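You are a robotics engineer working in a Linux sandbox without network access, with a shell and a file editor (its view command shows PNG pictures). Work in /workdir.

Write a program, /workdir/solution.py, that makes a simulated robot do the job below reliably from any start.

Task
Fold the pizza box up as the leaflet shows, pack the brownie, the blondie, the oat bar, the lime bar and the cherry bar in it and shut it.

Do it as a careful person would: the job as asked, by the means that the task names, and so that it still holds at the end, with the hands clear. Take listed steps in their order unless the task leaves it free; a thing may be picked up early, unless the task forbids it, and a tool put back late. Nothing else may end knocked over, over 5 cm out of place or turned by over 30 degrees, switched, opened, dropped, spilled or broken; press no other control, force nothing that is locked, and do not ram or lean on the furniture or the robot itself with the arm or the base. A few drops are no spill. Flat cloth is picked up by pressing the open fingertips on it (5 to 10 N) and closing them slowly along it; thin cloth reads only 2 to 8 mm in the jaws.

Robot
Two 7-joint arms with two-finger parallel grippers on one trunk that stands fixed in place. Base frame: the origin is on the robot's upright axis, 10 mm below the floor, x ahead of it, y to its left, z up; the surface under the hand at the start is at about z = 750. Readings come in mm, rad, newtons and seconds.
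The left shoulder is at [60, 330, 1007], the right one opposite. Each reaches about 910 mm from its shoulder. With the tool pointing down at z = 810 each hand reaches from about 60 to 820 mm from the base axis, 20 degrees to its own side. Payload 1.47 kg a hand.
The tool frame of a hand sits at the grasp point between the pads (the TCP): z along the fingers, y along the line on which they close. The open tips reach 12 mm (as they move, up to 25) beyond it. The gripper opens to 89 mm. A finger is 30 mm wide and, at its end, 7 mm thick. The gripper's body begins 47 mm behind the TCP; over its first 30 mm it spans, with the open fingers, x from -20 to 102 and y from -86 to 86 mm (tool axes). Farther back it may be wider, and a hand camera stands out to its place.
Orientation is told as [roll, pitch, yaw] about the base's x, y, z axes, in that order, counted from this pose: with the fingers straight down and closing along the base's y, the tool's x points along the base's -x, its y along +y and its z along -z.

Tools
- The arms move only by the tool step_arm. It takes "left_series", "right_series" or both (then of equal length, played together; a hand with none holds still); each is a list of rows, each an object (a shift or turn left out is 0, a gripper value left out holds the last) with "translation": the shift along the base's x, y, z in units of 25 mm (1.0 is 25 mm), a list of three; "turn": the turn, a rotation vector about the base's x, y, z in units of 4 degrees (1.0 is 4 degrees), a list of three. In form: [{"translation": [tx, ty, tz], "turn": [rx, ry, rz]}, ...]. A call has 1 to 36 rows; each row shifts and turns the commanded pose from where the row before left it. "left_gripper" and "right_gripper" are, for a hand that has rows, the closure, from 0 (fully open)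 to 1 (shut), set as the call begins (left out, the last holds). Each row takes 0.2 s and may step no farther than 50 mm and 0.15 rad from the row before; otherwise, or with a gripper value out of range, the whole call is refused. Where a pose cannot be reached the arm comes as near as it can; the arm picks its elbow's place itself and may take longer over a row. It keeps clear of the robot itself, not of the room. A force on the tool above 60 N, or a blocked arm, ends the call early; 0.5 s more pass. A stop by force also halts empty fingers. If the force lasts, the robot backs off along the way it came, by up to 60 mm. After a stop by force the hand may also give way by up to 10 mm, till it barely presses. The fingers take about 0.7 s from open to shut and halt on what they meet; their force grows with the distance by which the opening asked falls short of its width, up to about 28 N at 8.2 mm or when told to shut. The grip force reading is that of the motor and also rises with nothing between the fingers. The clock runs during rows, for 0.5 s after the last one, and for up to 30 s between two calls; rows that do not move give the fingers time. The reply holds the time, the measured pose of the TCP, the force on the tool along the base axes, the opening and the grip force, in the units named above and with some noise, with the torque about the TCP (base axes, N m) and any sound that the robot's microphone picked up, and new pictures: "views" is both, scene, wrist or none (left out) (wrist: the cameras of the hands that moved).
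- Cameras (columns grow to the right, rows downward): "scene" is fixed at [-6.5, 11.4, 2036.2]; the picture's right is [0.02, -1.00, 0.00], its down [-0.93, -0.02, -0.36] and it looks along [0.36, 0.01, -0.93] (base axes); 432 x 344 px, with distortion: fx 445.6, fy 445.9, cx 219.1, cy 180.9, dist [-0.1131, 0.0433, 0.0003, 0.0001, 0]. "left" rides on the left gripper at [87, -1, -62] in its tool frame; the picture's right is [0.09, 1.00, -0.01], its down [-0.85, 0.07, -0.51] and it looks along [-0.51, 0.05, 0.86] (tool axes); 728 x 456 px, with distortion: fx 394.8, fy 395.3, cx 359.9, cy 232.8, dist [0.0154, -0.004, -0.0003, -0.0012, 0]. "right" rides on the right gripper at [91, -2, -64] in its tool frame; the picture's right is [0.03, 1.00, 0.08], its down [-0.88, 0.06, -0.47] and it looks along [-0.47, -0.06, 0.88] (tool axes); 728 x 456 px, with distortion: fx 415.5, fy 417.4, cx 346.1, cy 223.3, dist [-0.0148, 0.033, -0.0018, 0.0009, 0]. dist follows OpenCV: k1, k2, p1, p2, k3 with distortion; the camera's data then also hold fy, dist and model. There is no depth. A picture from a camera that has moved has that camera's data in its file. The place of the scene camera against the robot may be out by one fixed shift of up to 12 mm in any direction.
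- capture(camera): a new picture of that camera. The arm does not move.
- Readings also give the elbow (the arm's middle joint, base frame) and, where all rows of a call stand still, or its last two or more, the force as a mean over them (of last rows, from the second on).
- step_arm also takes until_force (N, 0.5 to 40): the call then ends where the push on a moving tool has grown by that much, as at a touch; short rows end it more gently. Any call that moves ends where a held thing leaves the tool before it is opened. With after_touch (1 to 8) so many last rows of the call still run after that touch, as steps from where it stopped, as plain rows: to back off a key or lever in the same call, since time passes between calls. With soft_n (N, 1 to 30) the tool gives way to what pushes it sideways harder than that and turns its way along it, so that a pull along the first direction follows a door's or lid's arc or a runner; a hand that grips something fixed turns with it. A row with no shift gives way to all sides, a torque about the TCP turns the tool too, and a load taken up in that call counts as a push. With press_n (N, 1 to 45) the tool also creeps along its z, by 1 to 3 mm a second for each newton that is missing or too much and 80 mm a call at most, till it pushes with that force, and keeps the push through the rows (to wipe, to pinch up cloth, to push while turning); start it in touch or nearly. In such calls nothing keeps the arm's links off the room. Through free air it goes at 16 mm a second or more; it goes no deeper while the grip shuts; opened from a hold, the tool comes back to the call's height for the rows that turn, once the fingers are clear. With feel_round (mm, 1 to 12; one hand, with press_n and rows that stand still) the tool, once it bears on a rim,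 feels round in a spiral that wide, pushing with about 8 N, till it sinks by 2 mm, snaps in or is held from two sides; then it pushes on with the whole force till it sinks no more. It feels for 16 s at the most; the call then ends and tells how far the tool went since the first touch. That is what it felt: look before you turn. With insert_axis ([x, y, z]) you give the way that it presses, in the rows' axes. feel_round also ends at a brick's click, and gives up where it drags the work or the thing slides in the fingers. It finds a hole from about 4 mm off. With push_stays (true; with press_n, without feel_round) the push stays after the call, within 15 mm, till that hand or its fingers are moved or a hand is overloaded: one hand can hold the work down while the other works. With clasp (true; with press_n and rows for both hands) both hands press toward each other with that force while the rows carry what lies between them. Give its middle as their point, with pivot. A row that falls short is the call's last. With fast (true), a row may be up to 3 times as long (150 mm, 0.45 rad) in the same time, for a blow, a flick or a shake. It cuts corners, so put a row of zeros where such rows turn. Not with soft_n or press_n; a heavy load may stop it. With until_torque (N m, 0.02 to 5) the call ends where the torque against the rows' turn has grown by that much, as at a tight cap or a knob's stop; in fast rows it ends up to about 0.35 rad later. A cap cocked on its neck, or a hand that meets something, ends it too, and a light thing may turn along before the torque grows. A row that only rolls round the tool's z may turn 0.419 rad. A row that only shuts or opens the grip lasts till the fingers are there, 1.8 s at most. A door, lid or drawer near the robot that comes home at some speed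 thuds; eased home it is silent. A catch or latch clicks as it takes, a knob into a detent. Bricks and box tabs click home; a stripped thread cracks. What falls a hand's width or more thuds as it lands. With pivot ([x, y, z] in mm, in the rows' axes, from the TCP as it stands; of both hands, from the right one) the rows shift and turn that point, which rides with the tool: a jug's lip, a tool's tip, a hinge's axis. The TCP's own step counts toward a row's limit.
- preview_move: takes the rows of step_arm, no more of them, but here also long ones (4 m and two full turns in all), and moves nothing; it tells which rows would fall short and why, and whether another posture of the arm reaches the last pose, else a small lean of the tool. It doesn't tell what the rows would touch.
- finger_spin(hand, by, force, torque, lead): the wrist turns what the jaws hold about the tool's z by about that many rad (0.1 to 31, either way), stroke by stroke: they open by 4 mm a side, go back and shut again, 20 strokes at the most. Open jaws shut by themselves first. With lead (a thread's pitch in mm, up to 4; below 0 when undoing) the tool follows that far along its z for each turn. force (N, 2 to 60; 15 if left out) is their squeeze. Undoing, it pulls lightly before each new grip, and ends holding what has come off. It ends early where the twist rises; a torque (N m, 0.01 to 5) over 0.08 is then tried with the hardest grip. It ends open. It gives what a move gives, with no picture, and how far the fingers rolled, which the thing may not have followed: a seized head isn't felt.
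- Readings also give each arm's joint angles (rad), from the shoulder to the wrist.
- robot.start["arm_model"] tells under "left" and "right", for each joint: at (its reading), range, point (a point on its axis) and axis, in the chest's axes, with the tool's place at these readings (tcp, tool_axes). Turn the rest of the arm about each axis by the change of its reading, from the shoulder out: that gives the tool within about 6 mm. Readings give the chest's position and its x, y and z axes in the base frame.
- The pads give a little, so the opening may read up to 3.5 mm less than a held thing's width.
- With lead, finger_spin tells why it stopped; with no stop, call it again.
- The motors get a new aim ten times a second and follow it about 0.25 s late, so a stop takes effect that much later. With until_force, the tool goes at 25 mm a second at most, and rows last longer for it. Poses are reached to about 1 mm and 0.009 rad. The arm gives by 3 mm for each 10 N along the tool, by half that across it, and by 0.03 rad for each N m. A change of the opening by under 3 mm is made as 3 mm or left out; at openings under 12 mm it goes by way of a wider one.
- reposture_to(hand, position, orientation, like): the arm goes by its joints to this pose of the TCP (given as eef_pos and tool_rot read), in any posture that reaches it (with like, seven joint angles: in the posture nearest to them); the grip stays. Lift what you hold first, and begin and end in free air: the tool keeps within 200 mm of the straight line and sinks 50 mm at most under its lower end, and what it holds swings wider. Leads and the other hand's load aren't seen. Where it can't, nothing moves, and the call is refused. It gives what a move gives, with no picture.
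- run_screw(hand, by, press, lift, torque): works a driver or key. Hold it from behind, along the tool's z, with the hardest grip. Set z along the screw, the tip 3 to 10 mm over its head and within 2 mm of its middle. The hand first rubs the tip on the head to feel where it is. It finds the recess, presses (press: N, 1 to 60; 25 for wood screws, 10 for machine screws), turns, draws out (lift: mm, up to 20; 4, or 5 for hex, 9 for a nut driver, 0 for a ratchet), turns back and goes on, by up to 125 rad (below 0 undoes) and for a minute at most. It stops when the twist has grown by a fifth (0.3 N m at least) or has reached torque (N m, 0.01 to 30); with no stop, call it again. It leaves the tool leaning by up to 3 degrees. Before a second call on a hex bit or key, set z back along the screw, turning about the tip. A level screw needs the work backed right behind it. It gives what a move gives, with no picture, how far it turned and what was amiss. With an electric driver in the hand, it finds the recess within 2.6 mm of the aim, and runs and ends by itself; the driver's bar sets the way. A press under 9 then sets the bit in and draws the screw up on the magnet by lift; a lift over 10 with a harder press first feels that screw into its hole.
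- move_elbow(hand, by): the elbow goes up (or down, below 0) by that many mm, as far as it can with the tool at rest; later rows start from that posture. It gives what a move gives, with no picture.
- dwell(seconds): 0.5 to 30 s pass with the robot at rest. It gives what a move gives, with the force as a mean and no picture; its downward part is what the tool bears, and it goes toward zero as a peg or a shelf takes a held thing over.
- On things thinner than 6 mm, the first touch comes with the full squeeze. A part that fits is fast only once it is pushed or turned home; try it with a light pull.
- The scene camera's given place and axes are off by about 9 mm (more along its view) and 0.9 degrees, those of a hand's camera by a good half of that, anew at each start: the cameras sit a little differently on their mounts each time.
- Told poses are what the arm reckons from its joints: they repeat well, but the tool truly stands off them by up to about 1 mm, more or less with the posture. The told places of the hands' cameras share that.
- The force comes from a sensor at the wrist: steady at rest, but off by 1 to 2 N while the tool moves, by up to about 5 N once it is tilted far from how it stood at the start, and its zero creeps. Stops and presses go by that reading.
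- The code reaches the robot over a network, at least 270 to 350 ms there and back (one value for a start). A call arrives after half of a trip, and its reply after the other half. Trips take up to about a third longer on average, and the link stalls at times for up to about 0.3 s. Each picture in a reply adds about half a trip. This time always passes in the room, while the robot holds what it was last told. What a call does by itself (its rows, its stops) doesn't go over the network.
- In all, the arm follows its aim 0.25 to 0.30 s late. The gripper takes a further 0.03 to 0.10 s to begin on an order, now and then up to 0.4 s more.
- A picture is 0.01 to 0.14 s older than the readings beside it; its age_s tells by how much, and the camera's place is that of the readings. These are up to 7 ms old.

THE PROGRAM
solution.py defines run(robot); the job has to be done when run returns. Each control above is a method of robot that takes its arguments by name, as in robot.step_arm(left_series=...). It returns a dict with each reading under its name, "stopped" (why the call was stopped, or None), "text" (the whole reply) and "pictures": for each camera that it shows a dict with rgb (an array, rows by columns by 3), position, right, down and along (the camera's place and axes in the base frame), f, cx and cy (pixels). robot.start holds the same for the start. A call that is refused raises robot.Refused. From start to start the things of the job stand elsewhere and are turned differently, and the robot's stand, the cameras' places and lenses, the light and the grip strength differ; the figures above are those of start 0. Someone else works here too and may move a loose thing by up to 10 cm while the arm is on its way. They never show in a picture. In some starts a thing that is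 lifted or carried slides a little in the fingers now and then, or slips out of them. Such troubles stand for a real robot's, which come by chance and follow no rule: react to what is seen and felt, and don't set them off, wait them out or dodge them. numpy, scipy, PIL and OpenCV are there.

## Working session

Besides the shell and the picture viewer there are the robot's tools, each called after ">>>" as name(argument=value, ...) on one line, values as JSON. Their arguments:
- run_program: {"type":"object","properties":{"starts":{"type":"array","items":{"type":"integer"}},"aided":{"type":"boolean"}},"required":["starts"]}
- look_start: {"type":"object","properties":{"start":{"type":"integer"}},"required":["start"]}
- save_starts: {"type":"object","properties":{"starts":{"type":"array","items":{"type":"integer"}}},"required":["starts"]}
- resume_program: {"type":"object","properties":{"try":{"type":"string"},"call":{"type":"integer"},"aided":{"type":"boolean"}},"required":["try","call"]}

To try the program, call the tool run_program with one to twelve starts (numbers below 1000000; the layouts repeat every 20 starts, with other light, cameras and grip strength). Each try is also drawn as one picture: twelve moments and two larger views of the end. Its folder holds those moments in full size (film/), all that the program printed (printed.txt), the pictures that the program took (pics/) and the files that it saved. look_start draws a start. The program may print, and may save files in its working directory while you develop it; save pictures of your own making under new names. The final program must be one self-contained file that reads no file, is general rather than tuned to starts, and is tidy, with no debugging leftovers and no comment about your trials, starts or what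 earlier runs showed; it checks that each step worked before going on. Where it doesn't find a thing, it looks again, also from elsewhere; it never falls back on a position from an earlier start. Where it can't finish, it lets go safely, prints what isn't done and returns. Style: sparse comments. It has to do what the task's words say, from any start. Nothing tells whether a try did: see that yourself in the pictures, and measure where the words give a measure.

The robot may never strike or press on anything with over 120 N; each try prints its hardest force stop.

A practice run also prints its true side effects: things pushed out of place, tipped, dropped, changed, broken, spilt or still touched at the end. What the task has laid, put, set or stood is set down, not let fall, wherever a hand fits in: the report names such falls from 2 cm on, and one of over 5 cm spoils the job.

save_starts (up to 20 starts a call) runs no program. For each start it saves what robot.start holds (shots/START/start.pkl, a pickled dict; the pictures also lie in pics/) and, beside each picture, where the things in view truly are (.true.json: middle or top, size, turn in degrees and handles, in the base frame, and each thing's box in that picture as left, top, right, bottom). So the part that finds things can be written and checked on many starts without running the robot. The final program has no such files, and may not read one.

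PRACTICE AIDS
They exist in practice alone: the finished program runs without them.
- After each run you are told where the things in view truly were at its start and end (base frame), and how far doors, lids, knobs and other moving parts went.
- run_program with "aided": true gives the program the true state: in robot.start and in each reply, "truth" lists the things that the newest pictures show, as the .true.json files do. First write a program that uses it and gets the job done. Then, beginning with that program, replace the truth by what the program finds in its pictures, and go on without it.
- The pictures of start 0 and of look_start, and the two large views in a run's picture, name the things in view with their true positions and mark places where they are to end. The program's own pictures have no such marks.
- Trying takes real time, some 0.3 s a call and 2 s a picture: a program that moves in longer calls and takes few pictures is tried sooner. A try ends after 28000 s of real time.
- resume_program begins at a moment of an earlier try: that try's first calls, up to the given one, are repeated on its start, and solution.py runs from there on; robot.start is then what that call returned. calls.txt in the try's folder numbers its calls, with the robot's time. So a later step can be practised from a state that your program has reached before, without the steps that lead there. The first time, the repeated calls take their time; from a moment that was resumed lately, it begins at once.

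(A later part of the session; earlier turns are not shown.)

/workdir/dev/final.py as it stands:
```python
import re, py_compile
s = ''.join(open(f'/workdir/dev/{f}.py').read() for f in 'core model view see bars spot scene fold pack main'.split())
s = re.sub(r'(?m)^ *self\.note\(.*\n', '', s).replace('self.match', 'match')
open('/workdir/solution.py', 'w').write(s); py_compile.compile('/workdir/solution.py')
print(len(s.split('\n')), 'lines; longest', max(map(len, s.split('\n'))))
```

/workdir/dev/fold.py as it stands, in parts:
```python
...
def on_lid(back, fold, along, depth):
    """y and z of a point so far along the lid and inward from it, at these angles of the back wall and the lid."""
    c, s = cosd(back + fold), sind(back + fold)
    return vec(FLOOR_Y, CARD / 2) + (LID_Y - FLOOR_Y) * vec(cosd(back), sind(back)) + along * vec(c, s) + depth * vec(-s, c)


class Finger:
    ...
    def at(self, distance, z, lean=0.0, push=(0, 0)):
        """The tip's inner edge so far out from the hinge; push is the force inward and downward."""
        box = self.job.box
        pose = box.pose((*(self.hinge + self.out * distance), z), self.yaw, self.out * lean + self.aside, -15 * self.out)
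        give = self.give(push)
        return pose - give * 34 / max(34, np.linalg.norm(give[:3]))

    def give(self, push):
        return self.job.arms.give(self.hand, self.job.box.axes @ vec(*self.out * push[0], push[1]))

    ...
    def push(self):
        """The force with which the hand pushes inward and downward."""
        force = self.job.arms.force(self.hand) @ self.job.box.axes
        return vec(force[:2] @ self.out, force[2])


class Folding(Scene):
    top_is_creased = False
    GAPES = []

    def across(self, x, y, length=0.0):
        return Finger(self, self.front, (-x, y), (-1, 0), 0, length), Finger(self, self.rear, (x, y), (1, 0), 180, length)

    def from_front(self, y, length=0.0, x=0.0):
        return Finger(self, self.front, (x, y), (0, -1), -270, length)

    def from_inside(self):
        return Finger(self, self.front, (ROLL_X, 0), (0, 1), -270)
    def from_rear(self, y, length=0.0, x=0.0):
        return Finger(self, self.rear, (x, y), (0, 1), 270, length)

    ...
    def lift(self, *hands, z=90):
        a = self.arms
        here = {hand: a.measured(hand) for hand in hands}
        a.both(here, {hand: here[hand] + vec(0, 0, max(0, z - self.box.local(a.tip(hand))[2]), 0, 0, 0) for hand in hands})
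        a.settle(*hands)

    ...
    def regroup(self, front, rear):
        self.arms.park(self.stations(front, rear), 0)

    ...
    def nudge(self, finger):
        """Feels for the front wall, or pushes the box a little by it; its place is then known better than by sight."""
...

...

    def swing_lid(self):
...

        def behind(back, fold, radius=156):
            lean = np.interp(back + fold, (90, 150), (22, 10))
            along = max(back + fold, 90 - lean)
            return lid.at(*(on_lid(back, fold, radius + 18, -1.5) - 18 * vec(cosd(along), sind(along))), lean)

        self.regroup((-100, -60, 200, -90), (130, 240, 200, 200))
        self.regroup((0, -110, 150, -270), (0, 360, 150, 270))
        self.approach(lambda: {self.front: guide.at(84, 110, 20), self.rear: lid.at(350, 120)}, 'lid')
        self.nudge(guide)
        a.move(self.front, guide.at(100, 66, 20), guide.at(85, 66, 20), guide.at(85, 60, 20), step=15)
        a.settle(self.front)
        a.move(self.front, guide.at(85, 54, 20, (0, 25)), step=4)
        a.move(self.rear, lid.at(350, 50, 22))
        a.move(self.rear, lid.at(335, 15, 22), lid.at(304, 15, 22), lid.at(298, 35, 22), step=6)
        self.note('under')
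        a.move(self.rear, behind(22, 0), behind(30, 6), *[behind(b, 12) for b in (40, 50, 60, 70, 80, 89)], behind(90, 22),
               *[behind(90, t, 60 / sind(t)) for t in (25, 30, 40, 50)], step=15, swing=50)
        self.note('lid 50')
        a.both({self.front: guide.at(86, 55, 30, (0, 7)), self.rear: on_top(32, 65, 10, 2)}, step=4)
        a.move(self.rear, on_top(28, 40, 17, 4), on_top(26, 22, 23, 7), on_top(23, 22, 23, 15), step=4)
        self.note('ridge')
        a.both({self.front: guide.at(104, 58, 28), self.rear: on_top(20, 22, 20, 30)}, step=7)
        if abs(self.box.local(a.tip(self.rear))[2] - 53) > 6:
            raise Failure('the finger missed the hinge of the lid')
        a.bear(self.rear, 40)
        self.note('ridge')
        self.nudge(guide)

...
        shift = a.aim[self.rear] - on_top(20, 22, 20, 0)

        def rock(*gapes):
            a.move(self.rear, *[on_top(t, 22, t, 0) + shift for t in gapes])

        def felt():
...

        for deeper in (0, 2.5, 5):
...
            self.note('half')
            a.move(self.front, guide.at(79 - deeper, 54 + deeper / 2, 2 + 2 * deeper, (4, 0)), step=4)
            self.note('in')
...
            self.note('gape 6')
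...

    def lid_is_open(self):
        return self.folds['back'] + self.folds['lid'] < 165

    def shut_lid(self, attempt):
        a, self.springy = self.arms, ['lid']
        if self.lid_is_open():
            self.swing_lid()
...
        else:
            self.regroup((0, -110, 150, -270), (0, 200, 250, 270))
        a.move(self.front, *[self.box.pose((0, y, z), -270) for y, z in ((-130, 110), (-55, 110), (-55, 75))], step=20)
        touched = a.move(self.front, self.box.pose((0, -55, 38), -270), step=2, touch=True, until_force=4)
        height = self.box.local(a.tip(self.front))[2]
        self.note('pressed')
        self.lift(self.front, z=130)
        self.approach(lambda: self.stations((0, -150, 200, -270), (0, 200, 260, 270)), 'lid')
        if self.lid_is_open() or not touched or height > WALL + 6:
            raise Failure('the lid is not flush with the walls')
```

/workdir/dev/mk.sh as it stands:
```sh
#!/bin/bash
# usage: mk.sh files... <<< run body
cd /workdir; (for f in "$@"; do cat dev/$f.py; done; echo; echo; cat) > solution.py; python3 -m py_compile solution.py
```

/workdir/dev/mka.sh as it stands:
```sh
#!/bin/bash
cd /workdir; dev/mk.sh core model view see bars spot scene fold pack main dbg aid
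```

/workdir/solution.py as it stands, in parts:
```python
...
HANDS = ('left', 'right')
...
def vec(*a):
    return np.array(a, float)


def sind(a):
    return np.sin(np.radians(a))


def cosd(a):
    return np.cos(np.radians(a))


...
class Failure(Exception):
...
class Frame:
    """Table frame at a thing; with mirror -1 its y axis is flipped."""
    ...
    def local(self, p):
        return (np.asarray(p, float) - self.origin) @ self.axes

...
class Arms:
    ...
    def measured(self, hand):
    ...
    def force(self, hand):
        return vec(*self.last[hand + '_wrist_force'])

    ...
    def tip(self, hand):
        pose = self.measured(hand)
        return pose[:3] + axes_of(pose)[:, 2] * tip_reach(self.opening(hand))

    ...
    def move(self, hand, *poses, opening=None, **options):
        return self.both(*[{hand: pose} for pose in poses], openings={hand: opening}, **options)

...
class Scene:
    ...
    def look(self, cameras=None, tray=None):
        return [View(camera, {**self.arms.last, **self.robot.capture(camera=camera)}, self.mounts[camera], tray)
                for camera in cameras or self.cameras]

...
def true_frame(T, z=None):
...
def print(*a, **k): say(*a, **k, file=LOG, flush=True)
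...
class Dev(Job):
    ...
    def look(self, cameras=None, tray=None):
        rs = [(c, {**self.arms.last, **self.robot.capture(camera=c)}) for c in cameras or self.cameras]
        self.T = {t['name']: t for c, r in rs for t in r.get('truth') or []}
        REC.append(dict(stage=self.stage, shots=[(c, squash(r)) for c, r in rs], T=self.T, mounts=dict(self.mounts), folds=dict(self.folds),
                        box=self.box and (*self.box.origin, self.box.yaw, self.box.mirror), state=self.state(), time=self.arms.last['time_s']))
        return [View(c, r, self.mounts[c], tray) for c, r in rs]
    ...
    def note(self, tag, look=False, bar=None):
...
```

```bash
cd /workdir && cp dev/fold.py dev/old_fold11.py && python3 - <<'E'
s=open('dev/fold.py').read()
a=s.index("    def swing_lid"); b=s.index("    def lid_is_open")
s=s[:a]+'''    def on_top(self, gape, radius, lean, force):
        return self.from_rear(0).at(*on_lid(90, 90 - gape, radius, -1.5), lean, (2, force))

    def swing_lid(self):
        """One hand holds the front wall down while the other swings the lid over and ends standing on its hinge."""
        a, lid, guide, on_top = self.arms, self.from_rear(0), self.from_front(0), self.on_top

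        def behind(back, fold, radius=156):
            lean = np.interp(back + fold, (90, 150), (22, 10))
            along = max(back + fold, 90 - lean)
            return lid.at(*(on_lid(back, fold, radius + 18, -1.5) - 18 * vec(cosd(along), sind(along))), lean)

'''+s[s.index("        self.regroup((-100, -60, 200, -90)"):s.index("        self.nudge(guide)\n        shift")]+'''        self.nudge(guide)

    def tuck_flap(self):
        """The hand on the hinge tips the lid down while the other guides the flap in, whose spring keeps the box shut."""
        a, guide, on_top = self.arms, self.from_front(0), self.on_top
        shift = a.aim[self.rear] - on_top(20, 22, 20, 0)

        def rock(*gapes):
            a.move(self.rear, *[on_top(t, 22, t, 0) + shift for t in gapes])

        def felt():
            a.move(self.front, *[a.aim[self.front]] * 4)
            return guide.push()[0]

        for deeper in (0, 2.5, 5):
            a.move(self.front, guide.at(122, 58, 12), guide.at(122, 60, 2), step=12)
            free = felt()
            a.move(self.front, guide.at(120, 66, -6), guide.at(104, 67, -6), guide.at(92, 57, -4, (3, 0)), step=4)
            self.note('half')
            a.move(self.front, guide.at(79 - deeper, 54 + deeper / 2, 2 + 2 * deeper, (4, 0)), step=4)
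            self.note('in')
            rock(*self.GAPES.pop(0) if self.GAPES else (18, 15, 12, 9, 6, 3))
            self.note('gape 6')
            a.move(self.front, *[guide.at(y, 54, 2) for y in (83, 79, 83, 91)], step=1.2)
            inside = felt() < free + 1.2
            self.note('latched'); self.note('felt %.1f %.1f' % (free, guide.push()[0]))
            a.move(self.front, guide.at(102, 60, 2), guide.at(130, 90, 2), step=10)
            self.note('away')
            if inside:
                rock(0, -3, -6)
                if self.box.local(a.tip(self.rear))[2] < 53.5:
                    break
            rock(3, 8, 12, 16, 20)
        else:
            raise Failure('the flap does not go in')
        self.robot.dwell(seconds=4)
        self.note('home')
        a.move(self.rear, on_top(-3, 22, -6, 10), on_top(0, 22, -6, 0), self.from_rear(0).at(70, 70), step=3)
        self.note('off')
        self.folds.update(back=88, lid=94)
        self.lift(self.rear, z=250)

'''+s[b:]
s=s.replace("            self.swing_lid()\n","            self.swing_lid()\n            self.tuck_flap()\n").replace("    top_is_creased = False\n","    top_is_creased = False\n    GAPES = []\n")
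open('dev/fold.py','w').write(s)
E
cat > dev/at_tuck.txt <<'E'
def run(robot):
    j = Dev(robot); a = j.arms
    a.aim = {h: a.aim[h] - a.give(h, a.force(h)) for h in HANDS}
    m = a.measured('right')
    j.box = Frame(0, 0, 0, m[5] + 270)
    j.box.origin += m[:3] - j.from_front(0).at(104, 28, 27)[:3]
    a.level = j.box.origin[2]
    j.look(); G = true_frame(j.T); print('frame', G.local(j.box.origin), j.box.yaw - G.yaw, 'rear', G.local(a.tip('left')))
    j.GAPES = [(20,), (14,)]
    try: j.tuck_flap()
    except Failure as e: print(e)
    j.note('end', True)
E
sed -i 's/            rock(3, 8, 12, 16, 20)/            rock(*(3, 8, 12, 16, 20)[4 * (self.GAPES is not Folding.GAPES):])/' dev/fold.py
cat dev/at_tuck.txt | dev/mka.sh; python3 -c "import ast;ast.parse(open('solution.py').read())"
```

```text
(no output)
```

>>> resume_program(try="161_start163", call=598, aided=true)

```text
start 163: the program ran to its end; ended at 1354 s after 41 calls; force stops 1, the hardest at 60 N; side effects: none; picture: runs/166_start163/film.png
truly, at the start (base frame, mm): pizza box middle [453.0, 86.0, 738.0], turned -15.0 degrees; brownie middle [616.0, -50.0, 759.0], turned -84.0 degrees; pizza box inside top [454.0, 88.0, 740.0], turned -15.0 degrees; blondie middle [644.0, 83.0, 760.0], turned -101.0 degrees; oat bar middle [624.0, 21.0, 761.0], turned -117.0 degrees; lime bar middle [598.0, -127.0, 760.0], turned 127.0 degrees; cherry bar middle [664.0, 147.0, 760.0], turned 91.0 degrees; pizza box inner wall middle [409.0, -78.0, 738.0], turned to 0.0 degrees (shut 90.0, open 0.0); pizza box wall top middle [416.0, -52.0, 738.0], turned to -0.0 degrees (shut 90.0, open 0.0); pizza box front wall middle [423.0, -26.0, 738.0], turned to -0.0 degrees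 (shut 90.0, open 0.0); pizza box right front ear middle [530.0, -56.0, 738.0], turned to -0.0 degrees (shut 90.0, open 0.0); pizza box back wall middle [483.0, 198.0, 738.0], turned to -0.0 degrees (shut 90.0, open 0.0); pizza box left back ear middle [376.0, 226.0, 738.0], turned to 0.0 degrees (shut 90.0, open 0.0); pizza box left lid wing middle [415.0, 334.0, 738.0], turned to 0.0 degrees (shut 90.0, open 0.0); pizza box lid middle [511.0, 305.0, 738.0], turned to 0.0 degrees (shut 90.0, open 0.0); pizza box left side middle [346.0, 115.0, 738.0], turned to 0.0 degrees (shut 90.0, open 0.0)
truly, at the end (base frame, mm): pizza box middle [399.0, 45.0, 738.0], turned 0.0 degrees; pizza box wall top middle [399.0, -43.0, 786.0], turned to 93.2 degrees (shut 90.0, open 0.0); pizza box front wall middle [399.0, -47.0, 762.0], turned to 89.4 degrees (shut 90.0, open 0.0); pizza box inner wall middle [399.0, -40.0, 762.0], turned to 86.0 degrees (shut 90.0, open 0.0); pizza box lid flap middle [399.0, -35.0, 760.0], turned to 85.1 degrees (shut 90.0, open 0.0); pizza box lid middle [399.0, 52.0, 783.0], turned to 94.6 degrees (shut 90.0, open 0.0); pizza box left lid wing middle [321.0, 49.0, 765.0], turned to 102.4 degrees (shut 90.0, open 0.0); pizza box left side middle [313.0, 45.0, 762.0], turned to 91.0 degrees (shut 90.0, open 0.0); pizza box right lid wing middle [478.0, 50.0, 764.0], turned to 99.7 degrees (shut 90.0, open 0.0); pizza box right side middle [485.0, 45.0, 762.0], turned to 91.4 degrees (shut 90.0, open 0.0); pizza box back wall middle [399.0, 138.0, 762.0], turned to 87.6 degrees (shut 90.0, open 0.0); marble slab middle [629.0, 20.0, 743.0], turned -103.0 degrees; pulp strainer middle [319.0, -378.0, 750.0], turned -73.0 degrees; box leaflet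 middle [803.0, -79.0, 869.0], turned -97.0 degrees; spouted juice bowl middle [463.0, -520.0, 766.0], turned -143.0 degrees
truly, parts that move: pizza box inner wall turns from 90 (shut) to 0 (open) degrees: 0 at the start, 0 to 108.4 on the way, 86 at the end; pizza box wall top turns from 90 (shut) to 0 (open) degrees: -0 at the start, -0 to 95 on the way, 93.2 at the end; pizza box front wall turns from 90 (shut) to 0 (open) degrees: -0 at the start, -0 to 91.3 on the way, 89.4 at the end; pizza box right front ear turns from 90 (shut) to 0 (open) degrees: -0 at the start, -78.9 to 171.3 on the way, 89.6 at the end; pizza box back wall turns from 90 (shut) to 0 (open) degrees: -0 at the start, -0.2 to 90.7 on the way, 87.6 at the end; pizza box left back ear turns from 90 (shut) to 0 (open) degrees: 0 at the start, -78.9 to 170.6 on the way, 89.4 at the end; pizza box left lid wing turns from 90 (shut) to 0 (open) degrees: 0 at the start, 0 to 172 on the way, 102.4 at the end; pizza box lid turns from 90 (shut) to 0 (open) degrees: 0 at the start, 0 to 94.6 on the way, 94.6 at the end
```

```bash
cd /workdir && cp dev/final_161.py solution.py && tail -30 runs/166_start163/log.txt; cat dev/fold.py
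```

```text
frame [-1.7  2.5  0.7] -0.19921061810235585 rear [ 1.1 86.5 53.4]
  half [  -0.3 -106.2   58.1] F[ 1 -2 -1] [ 2.4 84.  52.8] F[ 0  2 37] Ls=91 Rs=92 fw=89 wt=93 iw=86 bw=85 lid=76 Lw=103 Rw=100 fl=82 
  in [ -0.5 -92.7  54.1] F[ 1 -3  0] [ 2.4 84.1 52.9] F[ 0  2 37] fl=101 
  gape 6 [ -0.5 -92.4  53.8] F[ 0 -2  0] [ 2.4 84.1 52.9] F[ 0  2 37]  
  latched [  -0.9 -106.5   53.7] F[ 1 -2  0] [ 2.4 83.7 52.6] F[ 0  1 37] fl=81 
  felt -0.4 1.7 [  -0.9 -106.5   53.7] F[ 1 -2  0] [ 2.4 83.7 52.6] F[ 0  1 37]  
  away [ 2.4 83.6 52.6] F[ 0  0 37] fl=57 
  half [  -0.9 -105.3   58.2] F[ 0 -1  0] [ 2.3 83.7 52.8] F[ 0  0 37] fl=84 
  in [ -1.  -89.8  53.9] F[ 1 -2 -1] [ 2.4 83.8 52.8] F[ 0  1 37] fl=104 
  gape 6 [ -1.2 -89.9  52.9] F[-1 -2 -1] [ 2.4 82.6 51.8] F[-1  3 37] lid=80 fl=109 
  latched [  -1.  -106.1   53.3] F[0 0 0] [ 2.5 82.1 51.7] F[ 0  0 35] lid=82 fl=91 
  felt -0.3 -0.3 [  -1.  -106.1   53.3] F[0 0 0] [ 2.5 82.1 51.7] F[ 0  0 35]  
  away [ 2.5 82.  51.7] F[ 0  1 35]  
  home [ 2.3 78.2 50. ] F[ 1  4 37] bw=90 lid=92 fl=89 
  off [ 2.2 81.5 70.2] F[-1 -1 -1] bw=88 lid=95 fl=85 
  end  


SIDES = (('near', -1), ('far', 1))
CREASED, SLOPING, UPRIGHT = 8, 15, 80
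ROLL_X = -50


def both_of(part):
    return [f'{at} {part}' for at, _ in SIDES]


def on_lid(back, fold, along, depth):
    """y and z of a point so far along the lid and inward from it, at these angles of the back wall and the lid."""
    c, s = cosd(back + fold), sind(back + fold)
    return vec(FLOOR_Y, CARD / 2) + (LID_Y - FLOOR_Y) * vec(cosd(back), sind(back)) + along * vec(c, s) + depth * vec(-s, c)


class Finger:
    """Poses for a shut hand that works with its fingers' narrow side, on a line out from a hinge of the box."""

    def __init__(self, job, hand, hinge, out, yaw, length=0.0, aside=(0, 0)):
        self.job, self.hand, self.length, self.yaw = job, hand, length, yaw
        self.hinge, self.out, self.aside = vec(*hinge), vec(*out), vec(*aside)

    def at(self, distance, z, lean=0.0, push=(0, 0)):
        """The tip's inner edge so far out from the hinge; push is the force inward and downward."""
        box = self.job.box
        pose = box.pose((*(self.hinge + self.out * distance), z), self.yaw, self.out * lean + self.aside, -15 * self.out)
        give = self.give(push)
        return pose - give * 34 / max(34, np.linalg.norm(give[:3]))

    def give(self, push):
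        return self.job.arms.give(self.hand, self.job.box.axes @ vec(*self.out * push[0], push[1]))

    def beside(self, z):
        return self.at(self.length + 5, z)

    def on_edge(self, angle, force, down=0.0, lean=2.0):
        """Presses the panel's cut edge toward the hinge, so that friction carries it up to this angle."""
        c, s, lift = cosd(angle), sind(angle), 5 * min(1, angle / 9)
        return self.at(self.length * c + 1.5 * s, 1.5 + self.length * s - 1.5 * c, -min(2 + angle, lean),
                       (force * c + lift * s, force * s - lift * c + down))

    def on_face(self, angle, down=0.0):
        """Pushes the raised panel from outside."""
        c, s, radius = cosd(angle), sind(angle), self.length - 9.5
        if angle >= 90:
            return self.at(radius * c, 1.5 + radius * s, min((angle - 90) / 5, 8), (0, down))
        below, lean, push = (np.interp(angle, (12, 30, 50, 80), v) for v in ((8, 9, 12, 12), (2, 8, 6, 0), (15, 11, 5, 4)))
        return self.at(self.length * c + 1.5 * s, np.clip(self.length * s - below, 1.8, radius), lean, (push, 0))

    def sweep(self, start, end):
        return [self.on_face(t) for t in (12, 20, 30, 40, 50, 60, *range(75, 180, 15)) if start <= t <= end]

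    def push(self):
        """The force with which the hand pushes inward and downward."""
        force = self.job.arms.force(self.hand) @ self.job.box.axes
        return vec(force[:2] @ self.out, force[2])


class Folding(Scene):
    top_is_creased = False
    GAPES = []

    def across(self, x, y, length=0.0):
        return Finger(self, self.front, (-x, y), (-1, 0), 0, length), Finger(self, self.rear, (x, y), (1, 0), 180, length)

    def from_front(self, y, length=0.0, x=0.0):
        return Finger(self, self.front, (x, y), (0, -1), -270, length)

    def from_inside(self):
        return Finger(self, self.front, (ROLL_X, 0), (0, 1), -270)

    def from_rear(self, y, length=0.0, x=0.0):
        return Finger(self, self.rear, (x, y), (0, 1), 270, length)

    def together(self, fingers, poses, **options):
        paths = {finger.hand: poses(finger) for finger in fingers}
        return self.arms.both(*[dict(zip(paths, station)) for station in zip(*paths.values())], **options)

    def hover(self, fingers, *names, z=90):
        self.approach(lambda: {finger.hand: finger.beside(z) for finger in fingers}, *names)

    def inspect(self, *names):
        return self.approach(lambda: self.stations((0, -110, 130, -270), (0, 130, 130, 270)), *names)

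    def lower(self, *fingers):
        """Brings the fingertips down beside the panels' edges."""
        self.together(fingers, lambda finger: [finger.beside(70), finger.beside(42)], step=20)
        self.together(fingers, lambda finger: [finger.beside(7)], until_force=6)
        self.arms.settle(*[finger.hand for finger in fingers])

    def press(self, finger, force, lean=10):
        z = CARD + 30 * sind(lean)
        self.arms.move(finger.hand, finger.at(0, 90, lean), finger.at(0, 60, lean))
        self.arms.move(finger.hand, finger.at(0, z + 7, lean), step=12)
        self.arms.move(finger.hand, finger.at(0, z, lean, (0, 0.7 * force)), step=5)
        self.arms.bear(finger.hand, force)
        self.pin(finger.hand)

    def pin(self, hand):
        self.anchor = hand, self.box.local(self.arms.tip(hand))

    def follow(self):
        """Shifts the box's frame by as much as the finger that holds it down has been pushed aside."""
        hand, spot = self.anchor
        self.box.origin[:2] += (self.arms.tip(hand) - self.box.world(spot))[:2]

    def pry(self, panels, angle, force, holder=None):
        """Lifts flat panels by their edges and eases them back to where they rest, high enough for a finger to get under."""
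        def station(t, share, down=0):
            poses = {panel.hand: panel.on_edge(t, share * force, down, lean) - share * sag[panel.hand] for panel in panels}
            return {**poses, holder.hand: rest - holder.give((share * force / 2, 0))} if holder else poses

        a, sag = self.arms, dict.fromkeys(HANDS, 0)
        self.together(panels, lambda panel: [panel.at(panel.length + 4, -1, -2), panel.on_edge(0, 0, 3), panel.on_edge(0, 5, 3)], step=4)
        rest, top, lean = (a.aim[holder.hand], 0.9, 2) if holder else (None, 27 / force, 7)
        a.both(station(0, 1, 3), step=4)
        sag = {h: (a.measured(h) - a.aim[h] - a.give(h, a.force(h))) * (0, 0, 1, 0, 0, 0) for h in HANDS}
        self.note('loaded %s' % vec(sag[self.front][2], sag[self.rear][2]))
        a.both(*[station(t, np.interp(t, (12, 30), (1, top))) for t in [*np.linspace(0, angle, 17), angle, angle]],
               *[station(k * angle, top * np.interp(k, (0.45, 0.8), (0.45, 1))) for k in np.linspace(1, 0.45, 8)],
               station(0.42 * angle, 0), step=10)
        self.note('pry')
        self.together(panels, lambda panel: [panel.beside(8)], step=4)
        if holder:
            self.follow()

    def pry_pair(self, pair, names, angle):
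        """Squeezes two flat panels up against each other."""
        self.folds.update(dict.fromkeys(names, 5))
        self.pry(pair, angle, min(46, *(32 / np.linalg.norm(panel.give((1, 0))[:3]) for panel in pair)))
        self.lift(*HANDS)
        self.hover(pair, *names)

    def fold_over(self, panel, holder, most, force, flat=False):
        """Folds a raised panel far over and lets the crease set, since it springs back nearly half way."""
        a = self.arms
        self.approach(lambda: {holder.hand: holder.at(0, 120, 10), panel.hand: panel.at(panel.length + 7, 120, 3)}, *self.springy)
        self.press(holder, 46)
        self.lower(panel)
        if flat:
            self.pry([panel], 42, 21, holder)
        a.move(panel.hand, panel.at(panel.length + 6, 1.8, 2), *panel.sweep(12, 30), step=2)
        a.move(panel.hand, *panel.sweep(40, most - 5), panel.on_face(most, force), step=8)
        self.robot.dwell(seconds=3.5)
        self.note('flat')
        a.move(panel.hand, *panel.sweep(60, most - 5)[::-1], panel.at(30, 75), step=15)
        self.lift(*HANDS, z=120)

    def lift(self, *hands, z=90):
        a = self.arms
        here = {hand: a.measured(hand) for hand in hands}
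        a.both(here, {hand: here[hand] + vec(0, 0, max(0, z - self.box.local(a.tip(hand))[2]), 0, 0, 0) for hand in hands})
        a.settle(*hands)

    def stations(self, front, rear):
        return {self.front: self.box.pose(front[:3], front[3]), self.rear: self.box.pose(rear[:3], rear[3])}

    def regroup(self, front, rear):
        self.arms.park(self.stations(front, rear), 0)

    def glide(self, hold):
        """Moves the hands, in the poses that hold gives, along with the box to its goal."""
        start, frames, path = self.box, [], []
        for k in np.linspace(0, 1, int(apart(start, self.goal) / 20) + 2):
            self.box = Frame(*(start.origin + k * (self.goal.origin - start.origin)),
                             start.yaw + k * (self.goal.yaw - start.yaw), start.mirror)
            frames.append(self.box)
            path.append(hold())
        if self.arms.both(*path, touch=True, until_force=14):
            self.box = frames[np.argmin([np.linalg.norm(poses[self.front] - self.arms.aim[self.front]) for poses in path])]

    def slide_by_ends(self):
        ends = (Finger(self, self.front, (0, -192), (0, -1), -90), Finger(self, self.rear, (0, 351.5), (0, 1), 90))
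        self.regroup((0, -90, 170, -90), (0, 250, 170, 90))
        self.hover(ends)
        self.lower(*ends)
        self.together(ends, lambda end: [end.at(4, 0.4, -2), end.at(0, 0.4, -2, (5, 0))], step=3)
        self.glide(lambda: {end.hand: end.at(0, 0.4, -2, (5, 0)) for end in ends})
        self.together(ends, lambda end: [end.at(4, 1), end.at(5, 30)], step=8)
        self.hover(ends)

    def slide_by_wall(self):
        def hold(z=25):
            return {self.front: self.box.pose((-SIDE_X, -20, z), -270)}

        a = self.arms
        self.approach(lambda: {**hold(130), self.rear: self.box.pose((40, 170, 170), 270)})
        a.both(hold(62), openings={self.front: 30})
        a.both(hold(), until_force=5)
        a.grip(self.front, 0)
        self.glide(hold)
        a.grip(self.front, 30)
        a.both(hold(130))
        a.grip(self.front, 0)
        self.locate()

    def make_room(self):
        """Slides the box to where there is room to fold it, whenever it lies elsewhere."""
        for _ in range(3):
            if not self.goal or self.folds['back'] + self.folds['lid'] > 40 or apart(self.box, self.goal) < 14:
                return
            if self.front_is_flat():
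                self.slide_by_ends()
            else:
                self.slide_by_wall()
        if apart(self.box, self.goal) > 40:
            raise Failure('the box does not follow the fingers')

    def front_is_flat(self):
        return self.folds['front'] + self.folds['inner'] < 12

    def crease_sides(self, attempt):
        """A side that is creased already is stood up to back the other."""
        names, sides = both_of('side'), self.across(SIDE_X, 0, WALL)
        self.springy = names
        self.regroup((-120, -110, 150, 0), (120, 170, 150, 180))
        self.hover(sides, *[name for name in names if self.folds[name]])
        creased = [side for side, name in zip(sides, names) if self.folds[name] > CREASED]
        if len(creased) == 2:
            return
        self.lower(*sides)
        for side in creased:
            self.together(sides, lambda finger: [finger.at(WALL + 2, 0.5, -1)], step=3)
            self.arms.move(side.hand, *side.sweep(12, 90), step=3)
            side.length = 2
        self.pry_pair(sides, names, 46)
        self.expect(names, CREASED)

    def fold_sides(self, attempt):
        names, sides = both_of('side'), self.across(SIDE_X, 0, WALL)
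        self.crease_sides(attempt)
        for (at, _), side, holder in zip(SIDES, sides, self.across(35, 0)[::-1]):
            self.fold_over(side, holder, 163, 27)
            self.folds.update({f'{at} side': 93, f'{at} front ear': -43, f'{at} back ear': -43})
        self.regroup((-130, -120, 130, -180), (60, 200, 130, 270))
        self.locate(*names)
        self.expect(names, UPRIGHT)
        self.folds.update(dict.fromkeys(names, 93))

    def turn_ear(self, hand, end, s):
        def pose(angle, z=9):
            normal = vec(s * cosd(angle), end * sind(angle))
            p = vec(s * SIDE_X, end * EAR_Y) + 40 * vec(-s * sind(angle), end * cosd(angle))
            return self.box.pose((*(p + 16.5 * normal), z), end * np.clip(90 + s * (angle - 90), 12, 225))

        a = self.arms
        a.move(hand, pose(-70, 75))
        a.move(hand, pose(-70, 20), step=14)
        a.move(hand, pose(-50, 16), *[pose(t) for t in range(-30, 166, 15)], *[pose(172)] * 9)
        self.note('ear flat')
        a.move(hand, *[pose(t) for t in range(165, 74, -15)], pose(70, 75))

    def fold_ears(self, attempt):
        self.regroup((-130, -120, 130, -180), (60, 200, 130, 270))
        self.locate()
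        for hand, holder, end, part in ((self.front, self.from_rear(65), -1, 'front ear'),
                                        (self.rear, self.from_front(-65), 1, 'back ear')):
            self.lift(hand)
            self.arms.move(hand, self.box.pose((-100, 170 * end, 90), 225 * end))
            self.press(holder, 40)
            for at, s in SIDES:
                self.turn_ear(hand, end, s)
                self.folds.update({f'{at} {part}': 95, f'{at} side': 87})
        self.lift(self.front)
        self.regroup((0, -110, 130, -270), (0, 130, 130, 270))
        views, F = self.inspect()[:2], self.box
        for s, end in product((-1, 1), repeat=2):
            if contrast_across(views, F.world((48 * s, 79 * end, 45)), F.world((62 * s, 81 * end, 47)), 16 * F.axes[:, 1]) < 0.2:
                raise Failure('an ear is not folded in')

    def square_sides(self):
        for _, s in SIDES[::-1]:
            self.arms.move(self.front, *[self.box.pose((s * x, -60, z), -270, off=(-6 * s, 0)) for x, z in (
                (108, 75), (108, 34), (92, 34), (86, 34), (86, 34), (100, 34), (100, 75))], step=20)
        self.folds.update(dict.fromkeys(both_of('side'), 92))

    def crease_front(self, attempt):
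        """Creases the front wall by swinging the inner wall up."""
        a, hand, self.springy = self.arms, self.front, ['front']
        inner, wall, holder = self.from_front(TOP_Y, 53), self.from_front(-FLOOR_Y), self.from_rear(35)
        self.regroup((0, -110, 130, -270), (0, 130, 130, 270))
        if self.folds['front'] < 25:
< truncated lines 302-330 >
...lf.note('raised')

    def bend_top(self):
        """Draws the finger over the wall's top, whose spring keeps the wall upright; a creased top is lower and softer."""
        a, hand, outside, inside = self.arms, self.front, self.from_front(0, x=ROLL_X), self.from_inside()
        if self.top_is_creased:
            a.move(hand, outside.at(94, 51, 20, (3, 0)), outside.at(90, 58, 22, (3, 0)), outside.at(76, 57.5, 20, (4, 4)), step=3)
            self.note('over')
            a.move(hand, outside.at(72, 54.5, 5, (4, 18)), inside.at(-86, 52, 0, (-5, 20)), step=3)
            self.note('over')
            a.move(hand, inside.at(-78, 49.5, 0, (-4, 14)), inside.at(-67, 43, 0, (-3, 8)), step=2)
        else:
            a.move(hand, outside.at(93, 63, 2), outside.at(88, 65, 0, (3, 2)), step=5)
            self.note('over')
            a.move(hand, outside.at(84, 64, 0, (9, 7)), outside.at(79.5, 61, 0, (7, 10)), outside.at(76, 56, 0, (3, 14)), step=2)
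            self.note('over')
            self.top_is_creased = True
            a.move(hand, inside.at(-80, 55, 0, (-3, 8)), inside.at(-59, 54.5, 0, (0, 4)), inside.at(-65, 53, 0, (0, 5)), step=4)
            a.move(hand, inside.at(-66, 45, 0, (0, 6)), step=3)
        self.note('over')

    def tuck_inner_wall(self):
        """Takes the inner wall down to the floor and holds its foot over the slots."""
        a, hand, inside = self.arms, self.front, self.from_inside()
        a.move(hand, *[inside.at(y, z, 0, (0, 6)) for y, z in ((-68, 37), (-69, 31), (-65, 21))], step=3)
        self.note('over')
        if inside.push()[1] > 28:
            raise Failure('the inner wall sticks on the ears')
        a.move(hand, inside.at(-62, 8, 0, (0, 3)), inside.at(-58, 3, -2, (0, 3)), step=3)
        self.note('low')
        gap, push = np.inf, [inside.at(-66, 3, -1, (6, 0)), inside.at(-69, 3.5, -1, (10, 0)), inside.at(-80, 4, -1)]
        for _ in range(16):
            if a.move(hand, *push, step=1.5, touch=True):
                a.bear(self.rear, 42)
            self.follow()
            before, gap = gap, self.box.local(a.tip(hand))[1] + 68.3
            self.note('home')
            if gap < -4 or gap < 3 and before - gap < 1:
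                break
            push = [inside.at(gap - 85, 4, -1, (min(42, inside.push()[0] + 5), 0))]
        if abs(gap) > 4:
            raise Failure('the inner wall did not reach its slots')
        self.pin(hand)
        a.move(hand, inside.at(gap - 83.3, CARD, -1, (9, 35)), step=3)
        self.note('home')

    def lock_front(self, attempt):
        a = self.arms
        wall, holder = self.from_front(-FLOOR_Y, x=ROLL_X), self.from_rear(35, x=ROLL_X)
        top = Finger(self, self.rear, (56, -111), (0, 1), 270, aside=(10, 0))
        self.approach(lambda: {self.front: wall.at(90, 120), self.rear: holder.at(0, 120)}, 'front')
        self.press(holder, 44)
        if self.top_is_creased and self.folds['front'] > 72:
            a.move(self.front, wall.at(-56, 120), wall.at(-56, 60), step=15)
        else:
            self.stand_front(wall)
            self.bend_top()
        self.tuck_inner_wall()
        self.lift(self.rear)
        self.follow()
        a.move(self.rear, top.at(130, 100, 18), top.at(0, 85, 18), step=20)
        a.settle(self.rear)
        a.move(self.rear, top.at(0, 63, 18), top.at(0, 61, 18, (0, 35)), step=3)
        self.note('latched')
        a.bear(self.rear, 45)
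        self.note('latched')
        off = np.r_[self.box.axes @ (0, 7, 4), 0, 0, 0]
        a.move(self.front, a.measured(self.front), *[a.measured(self.front) + off] * 4, step=5)
        self.note('latched')
        a.move(self.rear, top.at(0, 63, 18), top.at(0, 85, 18), top.at(130, 120, 18), step=12)
        a.move(self.front, a.aim[self.front] + 2 * off)
        self.lift(self.front, z=120)
        self.folds.update(front=90, top=90, inner=90)
        self.inspect('front')
        self.expect(['front'], 80)
        self.folds.update(front=90, top=90, inner=90)

    def lid_height(self):
        return on_lid(self.folds['back'], self.folds['lid'], 212, 0)[1]

    def lift_by_wing(self):
        """Lifts the lid by the end of a creased wing, so that a finger fits under it afterwards."""
        x = WING_X + 29.5 * cosd(min(self.folds['far wing'], 55))
        a, back = self.arms, Finger(self, self.rear, (x, FLOOR_Y), (0, 1), 270, 210, (4, 0))
        self.lower(back)
        a.move(self.rear, back.at(213, 1.5, 3), back.at(204, 2, 4), back.at(201, 6, 12), back.at(198, 11, 20),
               back.at(195, 17, 22), step=2)
        arc = self.hoist(back, 10, 20, 30, 41)
        a.move(self.rear, *arc, *arc[-1:] * 7, step=10)
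        self.note('wing up')
        a.move(self.rear, *arc[::-1], back.at(230, 25, 22), back.at(280, 70, 10), step=15)
        self.folds.update(back=8)

    def hoist(self, back, *angles):
        """Poses that lift the lid from where the finger has met it; a tighter arc would bend the lid's own hinge."""
        reach = self.box.local(self.arms.tip(back.hand))[1] - FLOOR_Y - 14
        self.note('reach %.1f' % reach)
        return [back.at(*(reach - t / 8) * vec(cosd(t), sind(t)), 22) for t in angles]

    def crease_wings(self, attempt):
        """Leaves both wings sloping, so that a finger gets under them."""
        names, wings, self.springy = both_of('wing'), self.across(WING_X, 240, 40), ['back']
        self.regroup((-140, 40, 150, 0), (140, 280, 150, 180))
        self.hover(wings, *[name for name in names if self.folds[name]])
        if max(self.folds[name] for name in names) < CREASED:
            self.lower(*wings)
            self.pry_pair(wings, names, 42)
        for name, wing, holder in zip(names, wings, self.across(32, 240)[::-1]):
            if self.folds[name] < 28:
                self.fold_over(wing, holder, 68, 0, flat=attempt and self.folds[name] < SLOPING)
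                self.folds[name] = 32
        self.hover(wings, *names)
        self.expect(names, SLOPING)

    def raise_back(self, attempt):
        """Stands the back wall up, which creases it, and lays the lid open again."""
        a, back, holder = self.arms, self.from_rear(FLOOR_Y, 280), self.from_front(-30, x=25)
        flat = not attempt or self.lid_height() < 25
        if flat and attempt:
            self.crease_wings(attempt)
        self.regroup((-100, 0, 130, -90), (110, 320, 130, 270))
        self.approach(lambda: self.stations((25, -50, 90, -270), (108, 322, 90, 270)))
        self.press(holder, 42, 6)
        if flat:
            self.lift_by_wing()
        self.hover([back], 'back', z=120)
        if self.lid_height() < 20:
            raise Failure('the lid lies too flat to get under it')
        a.move(self.rear, back.at(280, 50, 22))
        a.move(self.rear, back.at(275, 17, 22), back.at(249, 17, 22), step=6)
        arc = self.hoist(back, 8, 13, *range(20, 111, 10))
        a.move(self.rear, *arc[:2], step=6)
        a.move(self.rear, *arc[2:], step=15, swing=50)
        self.note('back')
        a.move(self.rear, *arc[:3:-1], back.at(280, 150, 10), back.at(280, 250), step=25, swing=50)
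        self.folds = likeliest(self.look(), self.box, self.folds, 'back')
        self.note('rest %(back).0f %(lid).0f' % self.folds)
        risen = self.lid_height() > 105
        a.move(self.rear, back.at(140, 250))
        a.move(self.rear, *[back.at(215 * cosd(t) - 30, 7 + 215 * sind(t), 8) for t in (55, 45, 35, 25, 15, *[8] * 12)], step=20)
        self.note('lid down')
        a.move(self.rear, back.at(170, 130, 8), step=15)
        self.lift(self.front, z=110)
        self.folds.update(back=8, lid=2)
        if not risen:
            raise Failure('the back wall did not rise')

    def fold_flap(self, attempt):
        """Presses the lid down so that the flap lands on a leaning finger, which then folds it over."""
        a, flap, holder = self.arms, self.from_rear(FLAP_Y, 39), self.from_front(208)
        self.approach(lambda: {self.rear: flap.at(55, 130), self.front: holder.at(10, 130, 10)}, 'back')
        a.move(self.rear, flap.at(60, 60, 22))
        a.move(self.rear, flap.at(50, 20, 22), flap.at(32, 13, 22), step=8)
        self.note('die')
        a.move(self.front, holder.at(5, 60, 10), holder.at(0, 20, 10), step=8)
        a.move(self.front, holder.at(0, 8.2, 10, (0, 34)), step=3)
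        a.bear(self.front, 44)
        self.note('stamped')
        a.move(self.rear, *flap.sweep(30, 90), flap.on_face(98), step=8)
        self.robot.dwell(seconds=2)
        self.note('flap')
        a.move(self.rear, *flap.sweep(50, 90)[::-1], flap.at(35, 75), step=15)
        self.lift(self.rear, z=140)
        self.lift(self.front, z=140)
        self.folds.update(flap=54)
        self.regroup((-140, 100, 140, 0), (140, 280, 140, 180))
        self.hover(self.across(WING_X, 240, 40), 'back', 'flap', z=120)
        self.expect(['flap'], 25)

    def fold_wings(self, attempt):
        names, wings = both_of('wing'), self.across(WING_X, 240, 40)
        if attempt:
            self.regroup((-140, 100, 140, 0), (140, 280, 140, 180))
            self.hover(wings, 'back', z=120)
        for name, wing, holder in zip(names, wings, self.across(32, 240)[::-1]):
            self.fold_over(wing, holder, 170, 10)
            self.folds[name] = 101
        self.regroup((-100, -20, 150, -90), (60, 200, 150, 240))
        self.inspect('back', *names)
        self.expect(names, UPRIGHT)
        self.folds.update(dict.fromkeys(names, 101))

    def nudge(self, finger):
        """Feels for the front wall, or pushes the box a little by it; its place is then known better than by sight."""
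        a = self.arms
        a.move(finger.hand, finger.at(106, 58, 27), finger.at(102, 28, 27), step=15)
        free = finger.push()[0]
        for y in range(94, 85, -2):
            a.move(finger.hand, finger.at(y, 28, 27), step=3)
            if finger.push()[0] > free + 3:
                break
        self.box.origin += self.box.axes[:, 1] * (self.box.local(a.tip(finger.hand))[1] + 106.6)
        self.note('nudged')
        a.move(finger.hand, finger.at(104, 28, 27))

    def on_top(self, gape, radius, lean, force):
        return self.from_rear(0).at(*on_lid(90, 90 - gape, radius, -1.5), lean, (2, force))

    def swing_lid(self):
        """One hand holds the front wall down while the other swings the lid over and ends standing on its hinge."""
        a, lid, guide, on_top = self.arms, self.from_rear(0), self.from_front(0), self.on_top

        def behind(back, fold, radius=156):
            lean = np.interp(back + fold, (90, 150), (22, 10))
            along = max(back + fold, 90 - lean)
            return lid.at(*(on_lid(back, fold, radius + 18, -1.5) - 18 * vec(cosd(along), sind(along))), lean)

        self.regroup((-100, -60, 200, -90), (130, 240, 200, 200))
        self.regroup((0, -110, 150, -270), (0, 360, 150, 270))
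        self.approach(lambda: {self.front: guide.at(84, 110, 20), self.rear: lid.at(350, 120)}, 'lid')
        self.nudge(guide)
        a.move(self.front, guide.at(100, 66, 20), guide.at(85, 66, 20), guide.at(85, 60, 20), step=15)
        a.settle(self.front)
        a.move(self.front, guide.at(85, 54, 20, (0, 25)), step=4)
        a.move(self.rear, lid.at(350, 50, 22))
        a.move(self.rear, lid.at(335, 15, 22), lid.at(304, 15, 22), lid.at(298, 35, 22), step=6)
        self.note('under')
        a.move(self.rear, behind(22, 0), behind(30, 6), *[behind(b, 12) for b in (40, 50, 60, 70, 80, 89)], behind(90, 22),
               *[behind(90, t, 60 / sind(t)) for t in (25, 30, 40, 50)], step=15, swing=50)
        self.note('lid 50')
        a.both({self.front: guide.at(86, 55, 30, (0, 7)), self.rear: on_top(32, 65, 10, 2)}, step=4)
        a.move(self.rear, on_top(28, 40, 17, 4), on_top(26, 22, 23, 7), on_top(23, 22, 23, 15), step=4)
        self.note('ridge')
        a.both({self.front: guide.at(104, 58, 28), self.rear: on_top(20, 22, 20, 30)}, step=7)
        if abs(self.box.local(a.tip(self.rear))[2] - 53) > 6:
            raise Failure('the finger missed the hinge of the lid')
        a.bear(self.rear, 40)
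        self.note('ridge')
        self.nudge(guide)

    def tuck_flap(self):
        """The hand on the hinge tips the lid down while the other guides the flap in, whose spring keeps the box shut."""
        a, guide, on_top = self.arms, self.from_front(0), self.on_top
        shift = a.aim[self.rear] - on_top(20, 22, 20, 0)

        def rock(*gapes):
            a.move(self.rear, *[on_top(t, 22, t, 0) + shift for t in gapes])

        def felt():
            a.move(self.front, *[a.aim[self.front]] * 4)
            return guide.push()[0]

        for deeper in (0, 2.5, 5):
            a.move(self.front, guide.at(122, 58, 12), guide.at(122, 60, 2), step=12)
            free = felt()
            a.move(self.front, guide.at(120, 66, -6), guide.at(104, 67, -6), guide.at(92, 57, -4, (3, 0)), step=4)
            self.note('half')
            a.move(self.front, guide.at(79 - deeper, 54 + deeper / 2, 2 + 2 * deeper, (4, 0)), step=4)
            self.note('in')
            rock(*self.GAPES.pop(0) if self.GAPES else (18, 15, 12, 9, 6, 3))
            self.note('gape 6')
            a.move(self.front, *[guide.at(y, 54, 2) for y in (83, 79, 83, 91)], step=1.2)
            inside = felt() < free + 1.2
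            self.note('latched'); self.note('felt %.1f %.1f' % (free, guide.push()[0]))
            a.move(self.front, guide.at(102, 60, 2), guide.at(130, 90, 2), step=10)
            self.note('away')
            if inside:
                rock(0, -3, -6)
                if self.box.local(a.tip(self.rear))[2] < 53.5:
                    break
            rock(*(3, 8, 12, 16, 20)[4 * (self.GAPES is not Folding.GAPES):])
        else:
            raise Failure('the flap does not go in')
        self.robot.dwell(seconds=4)
        self.note('home')
        a.move(self.rear, on_top(-3, 22, -6, 10), on_top(0, 22, -6, 0), self.from_rear(0).at(70, 70), step=3)
        self.note('off')
        self.folds.update(back=88, lid=94)
        self.lift(self.rear, z=250)

    def lid_is_open(self):
        return self.folds['back'] + self.folds['lid'] < 165

    def shut_lid(self, attempt):
        a, self.springy = self.arms, ['lid']
        if self.lid_is_open():
            self.swing_lid()
            self.tuck_flap()
        else:
            self.regroup((0, -110, 150, -270), (0, 200, 250, 270))
        a.move(self.front, *[self.box.pose((0, y, z), -270) for y, z in ((-130, 110), (-55, 110), (-55, 75))], step=20)
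        touched = a.move(self.front, self.box.pose((0, -55, 38), -270), step=2, touch=True, until_force=4)
        height = self.box.local(a.tip(self.front))[2]
        self.note('pressed')
        self.lift(self.front, z=130)
        self.approach(lambda: self.stations((0, -150, 200, -270), (0, 200, 260, 270)), 'lid')
        if self.lid_is_open() or not touched or height > WALL + 6:
            raise Failure('the lid is not flush with the walls')
```

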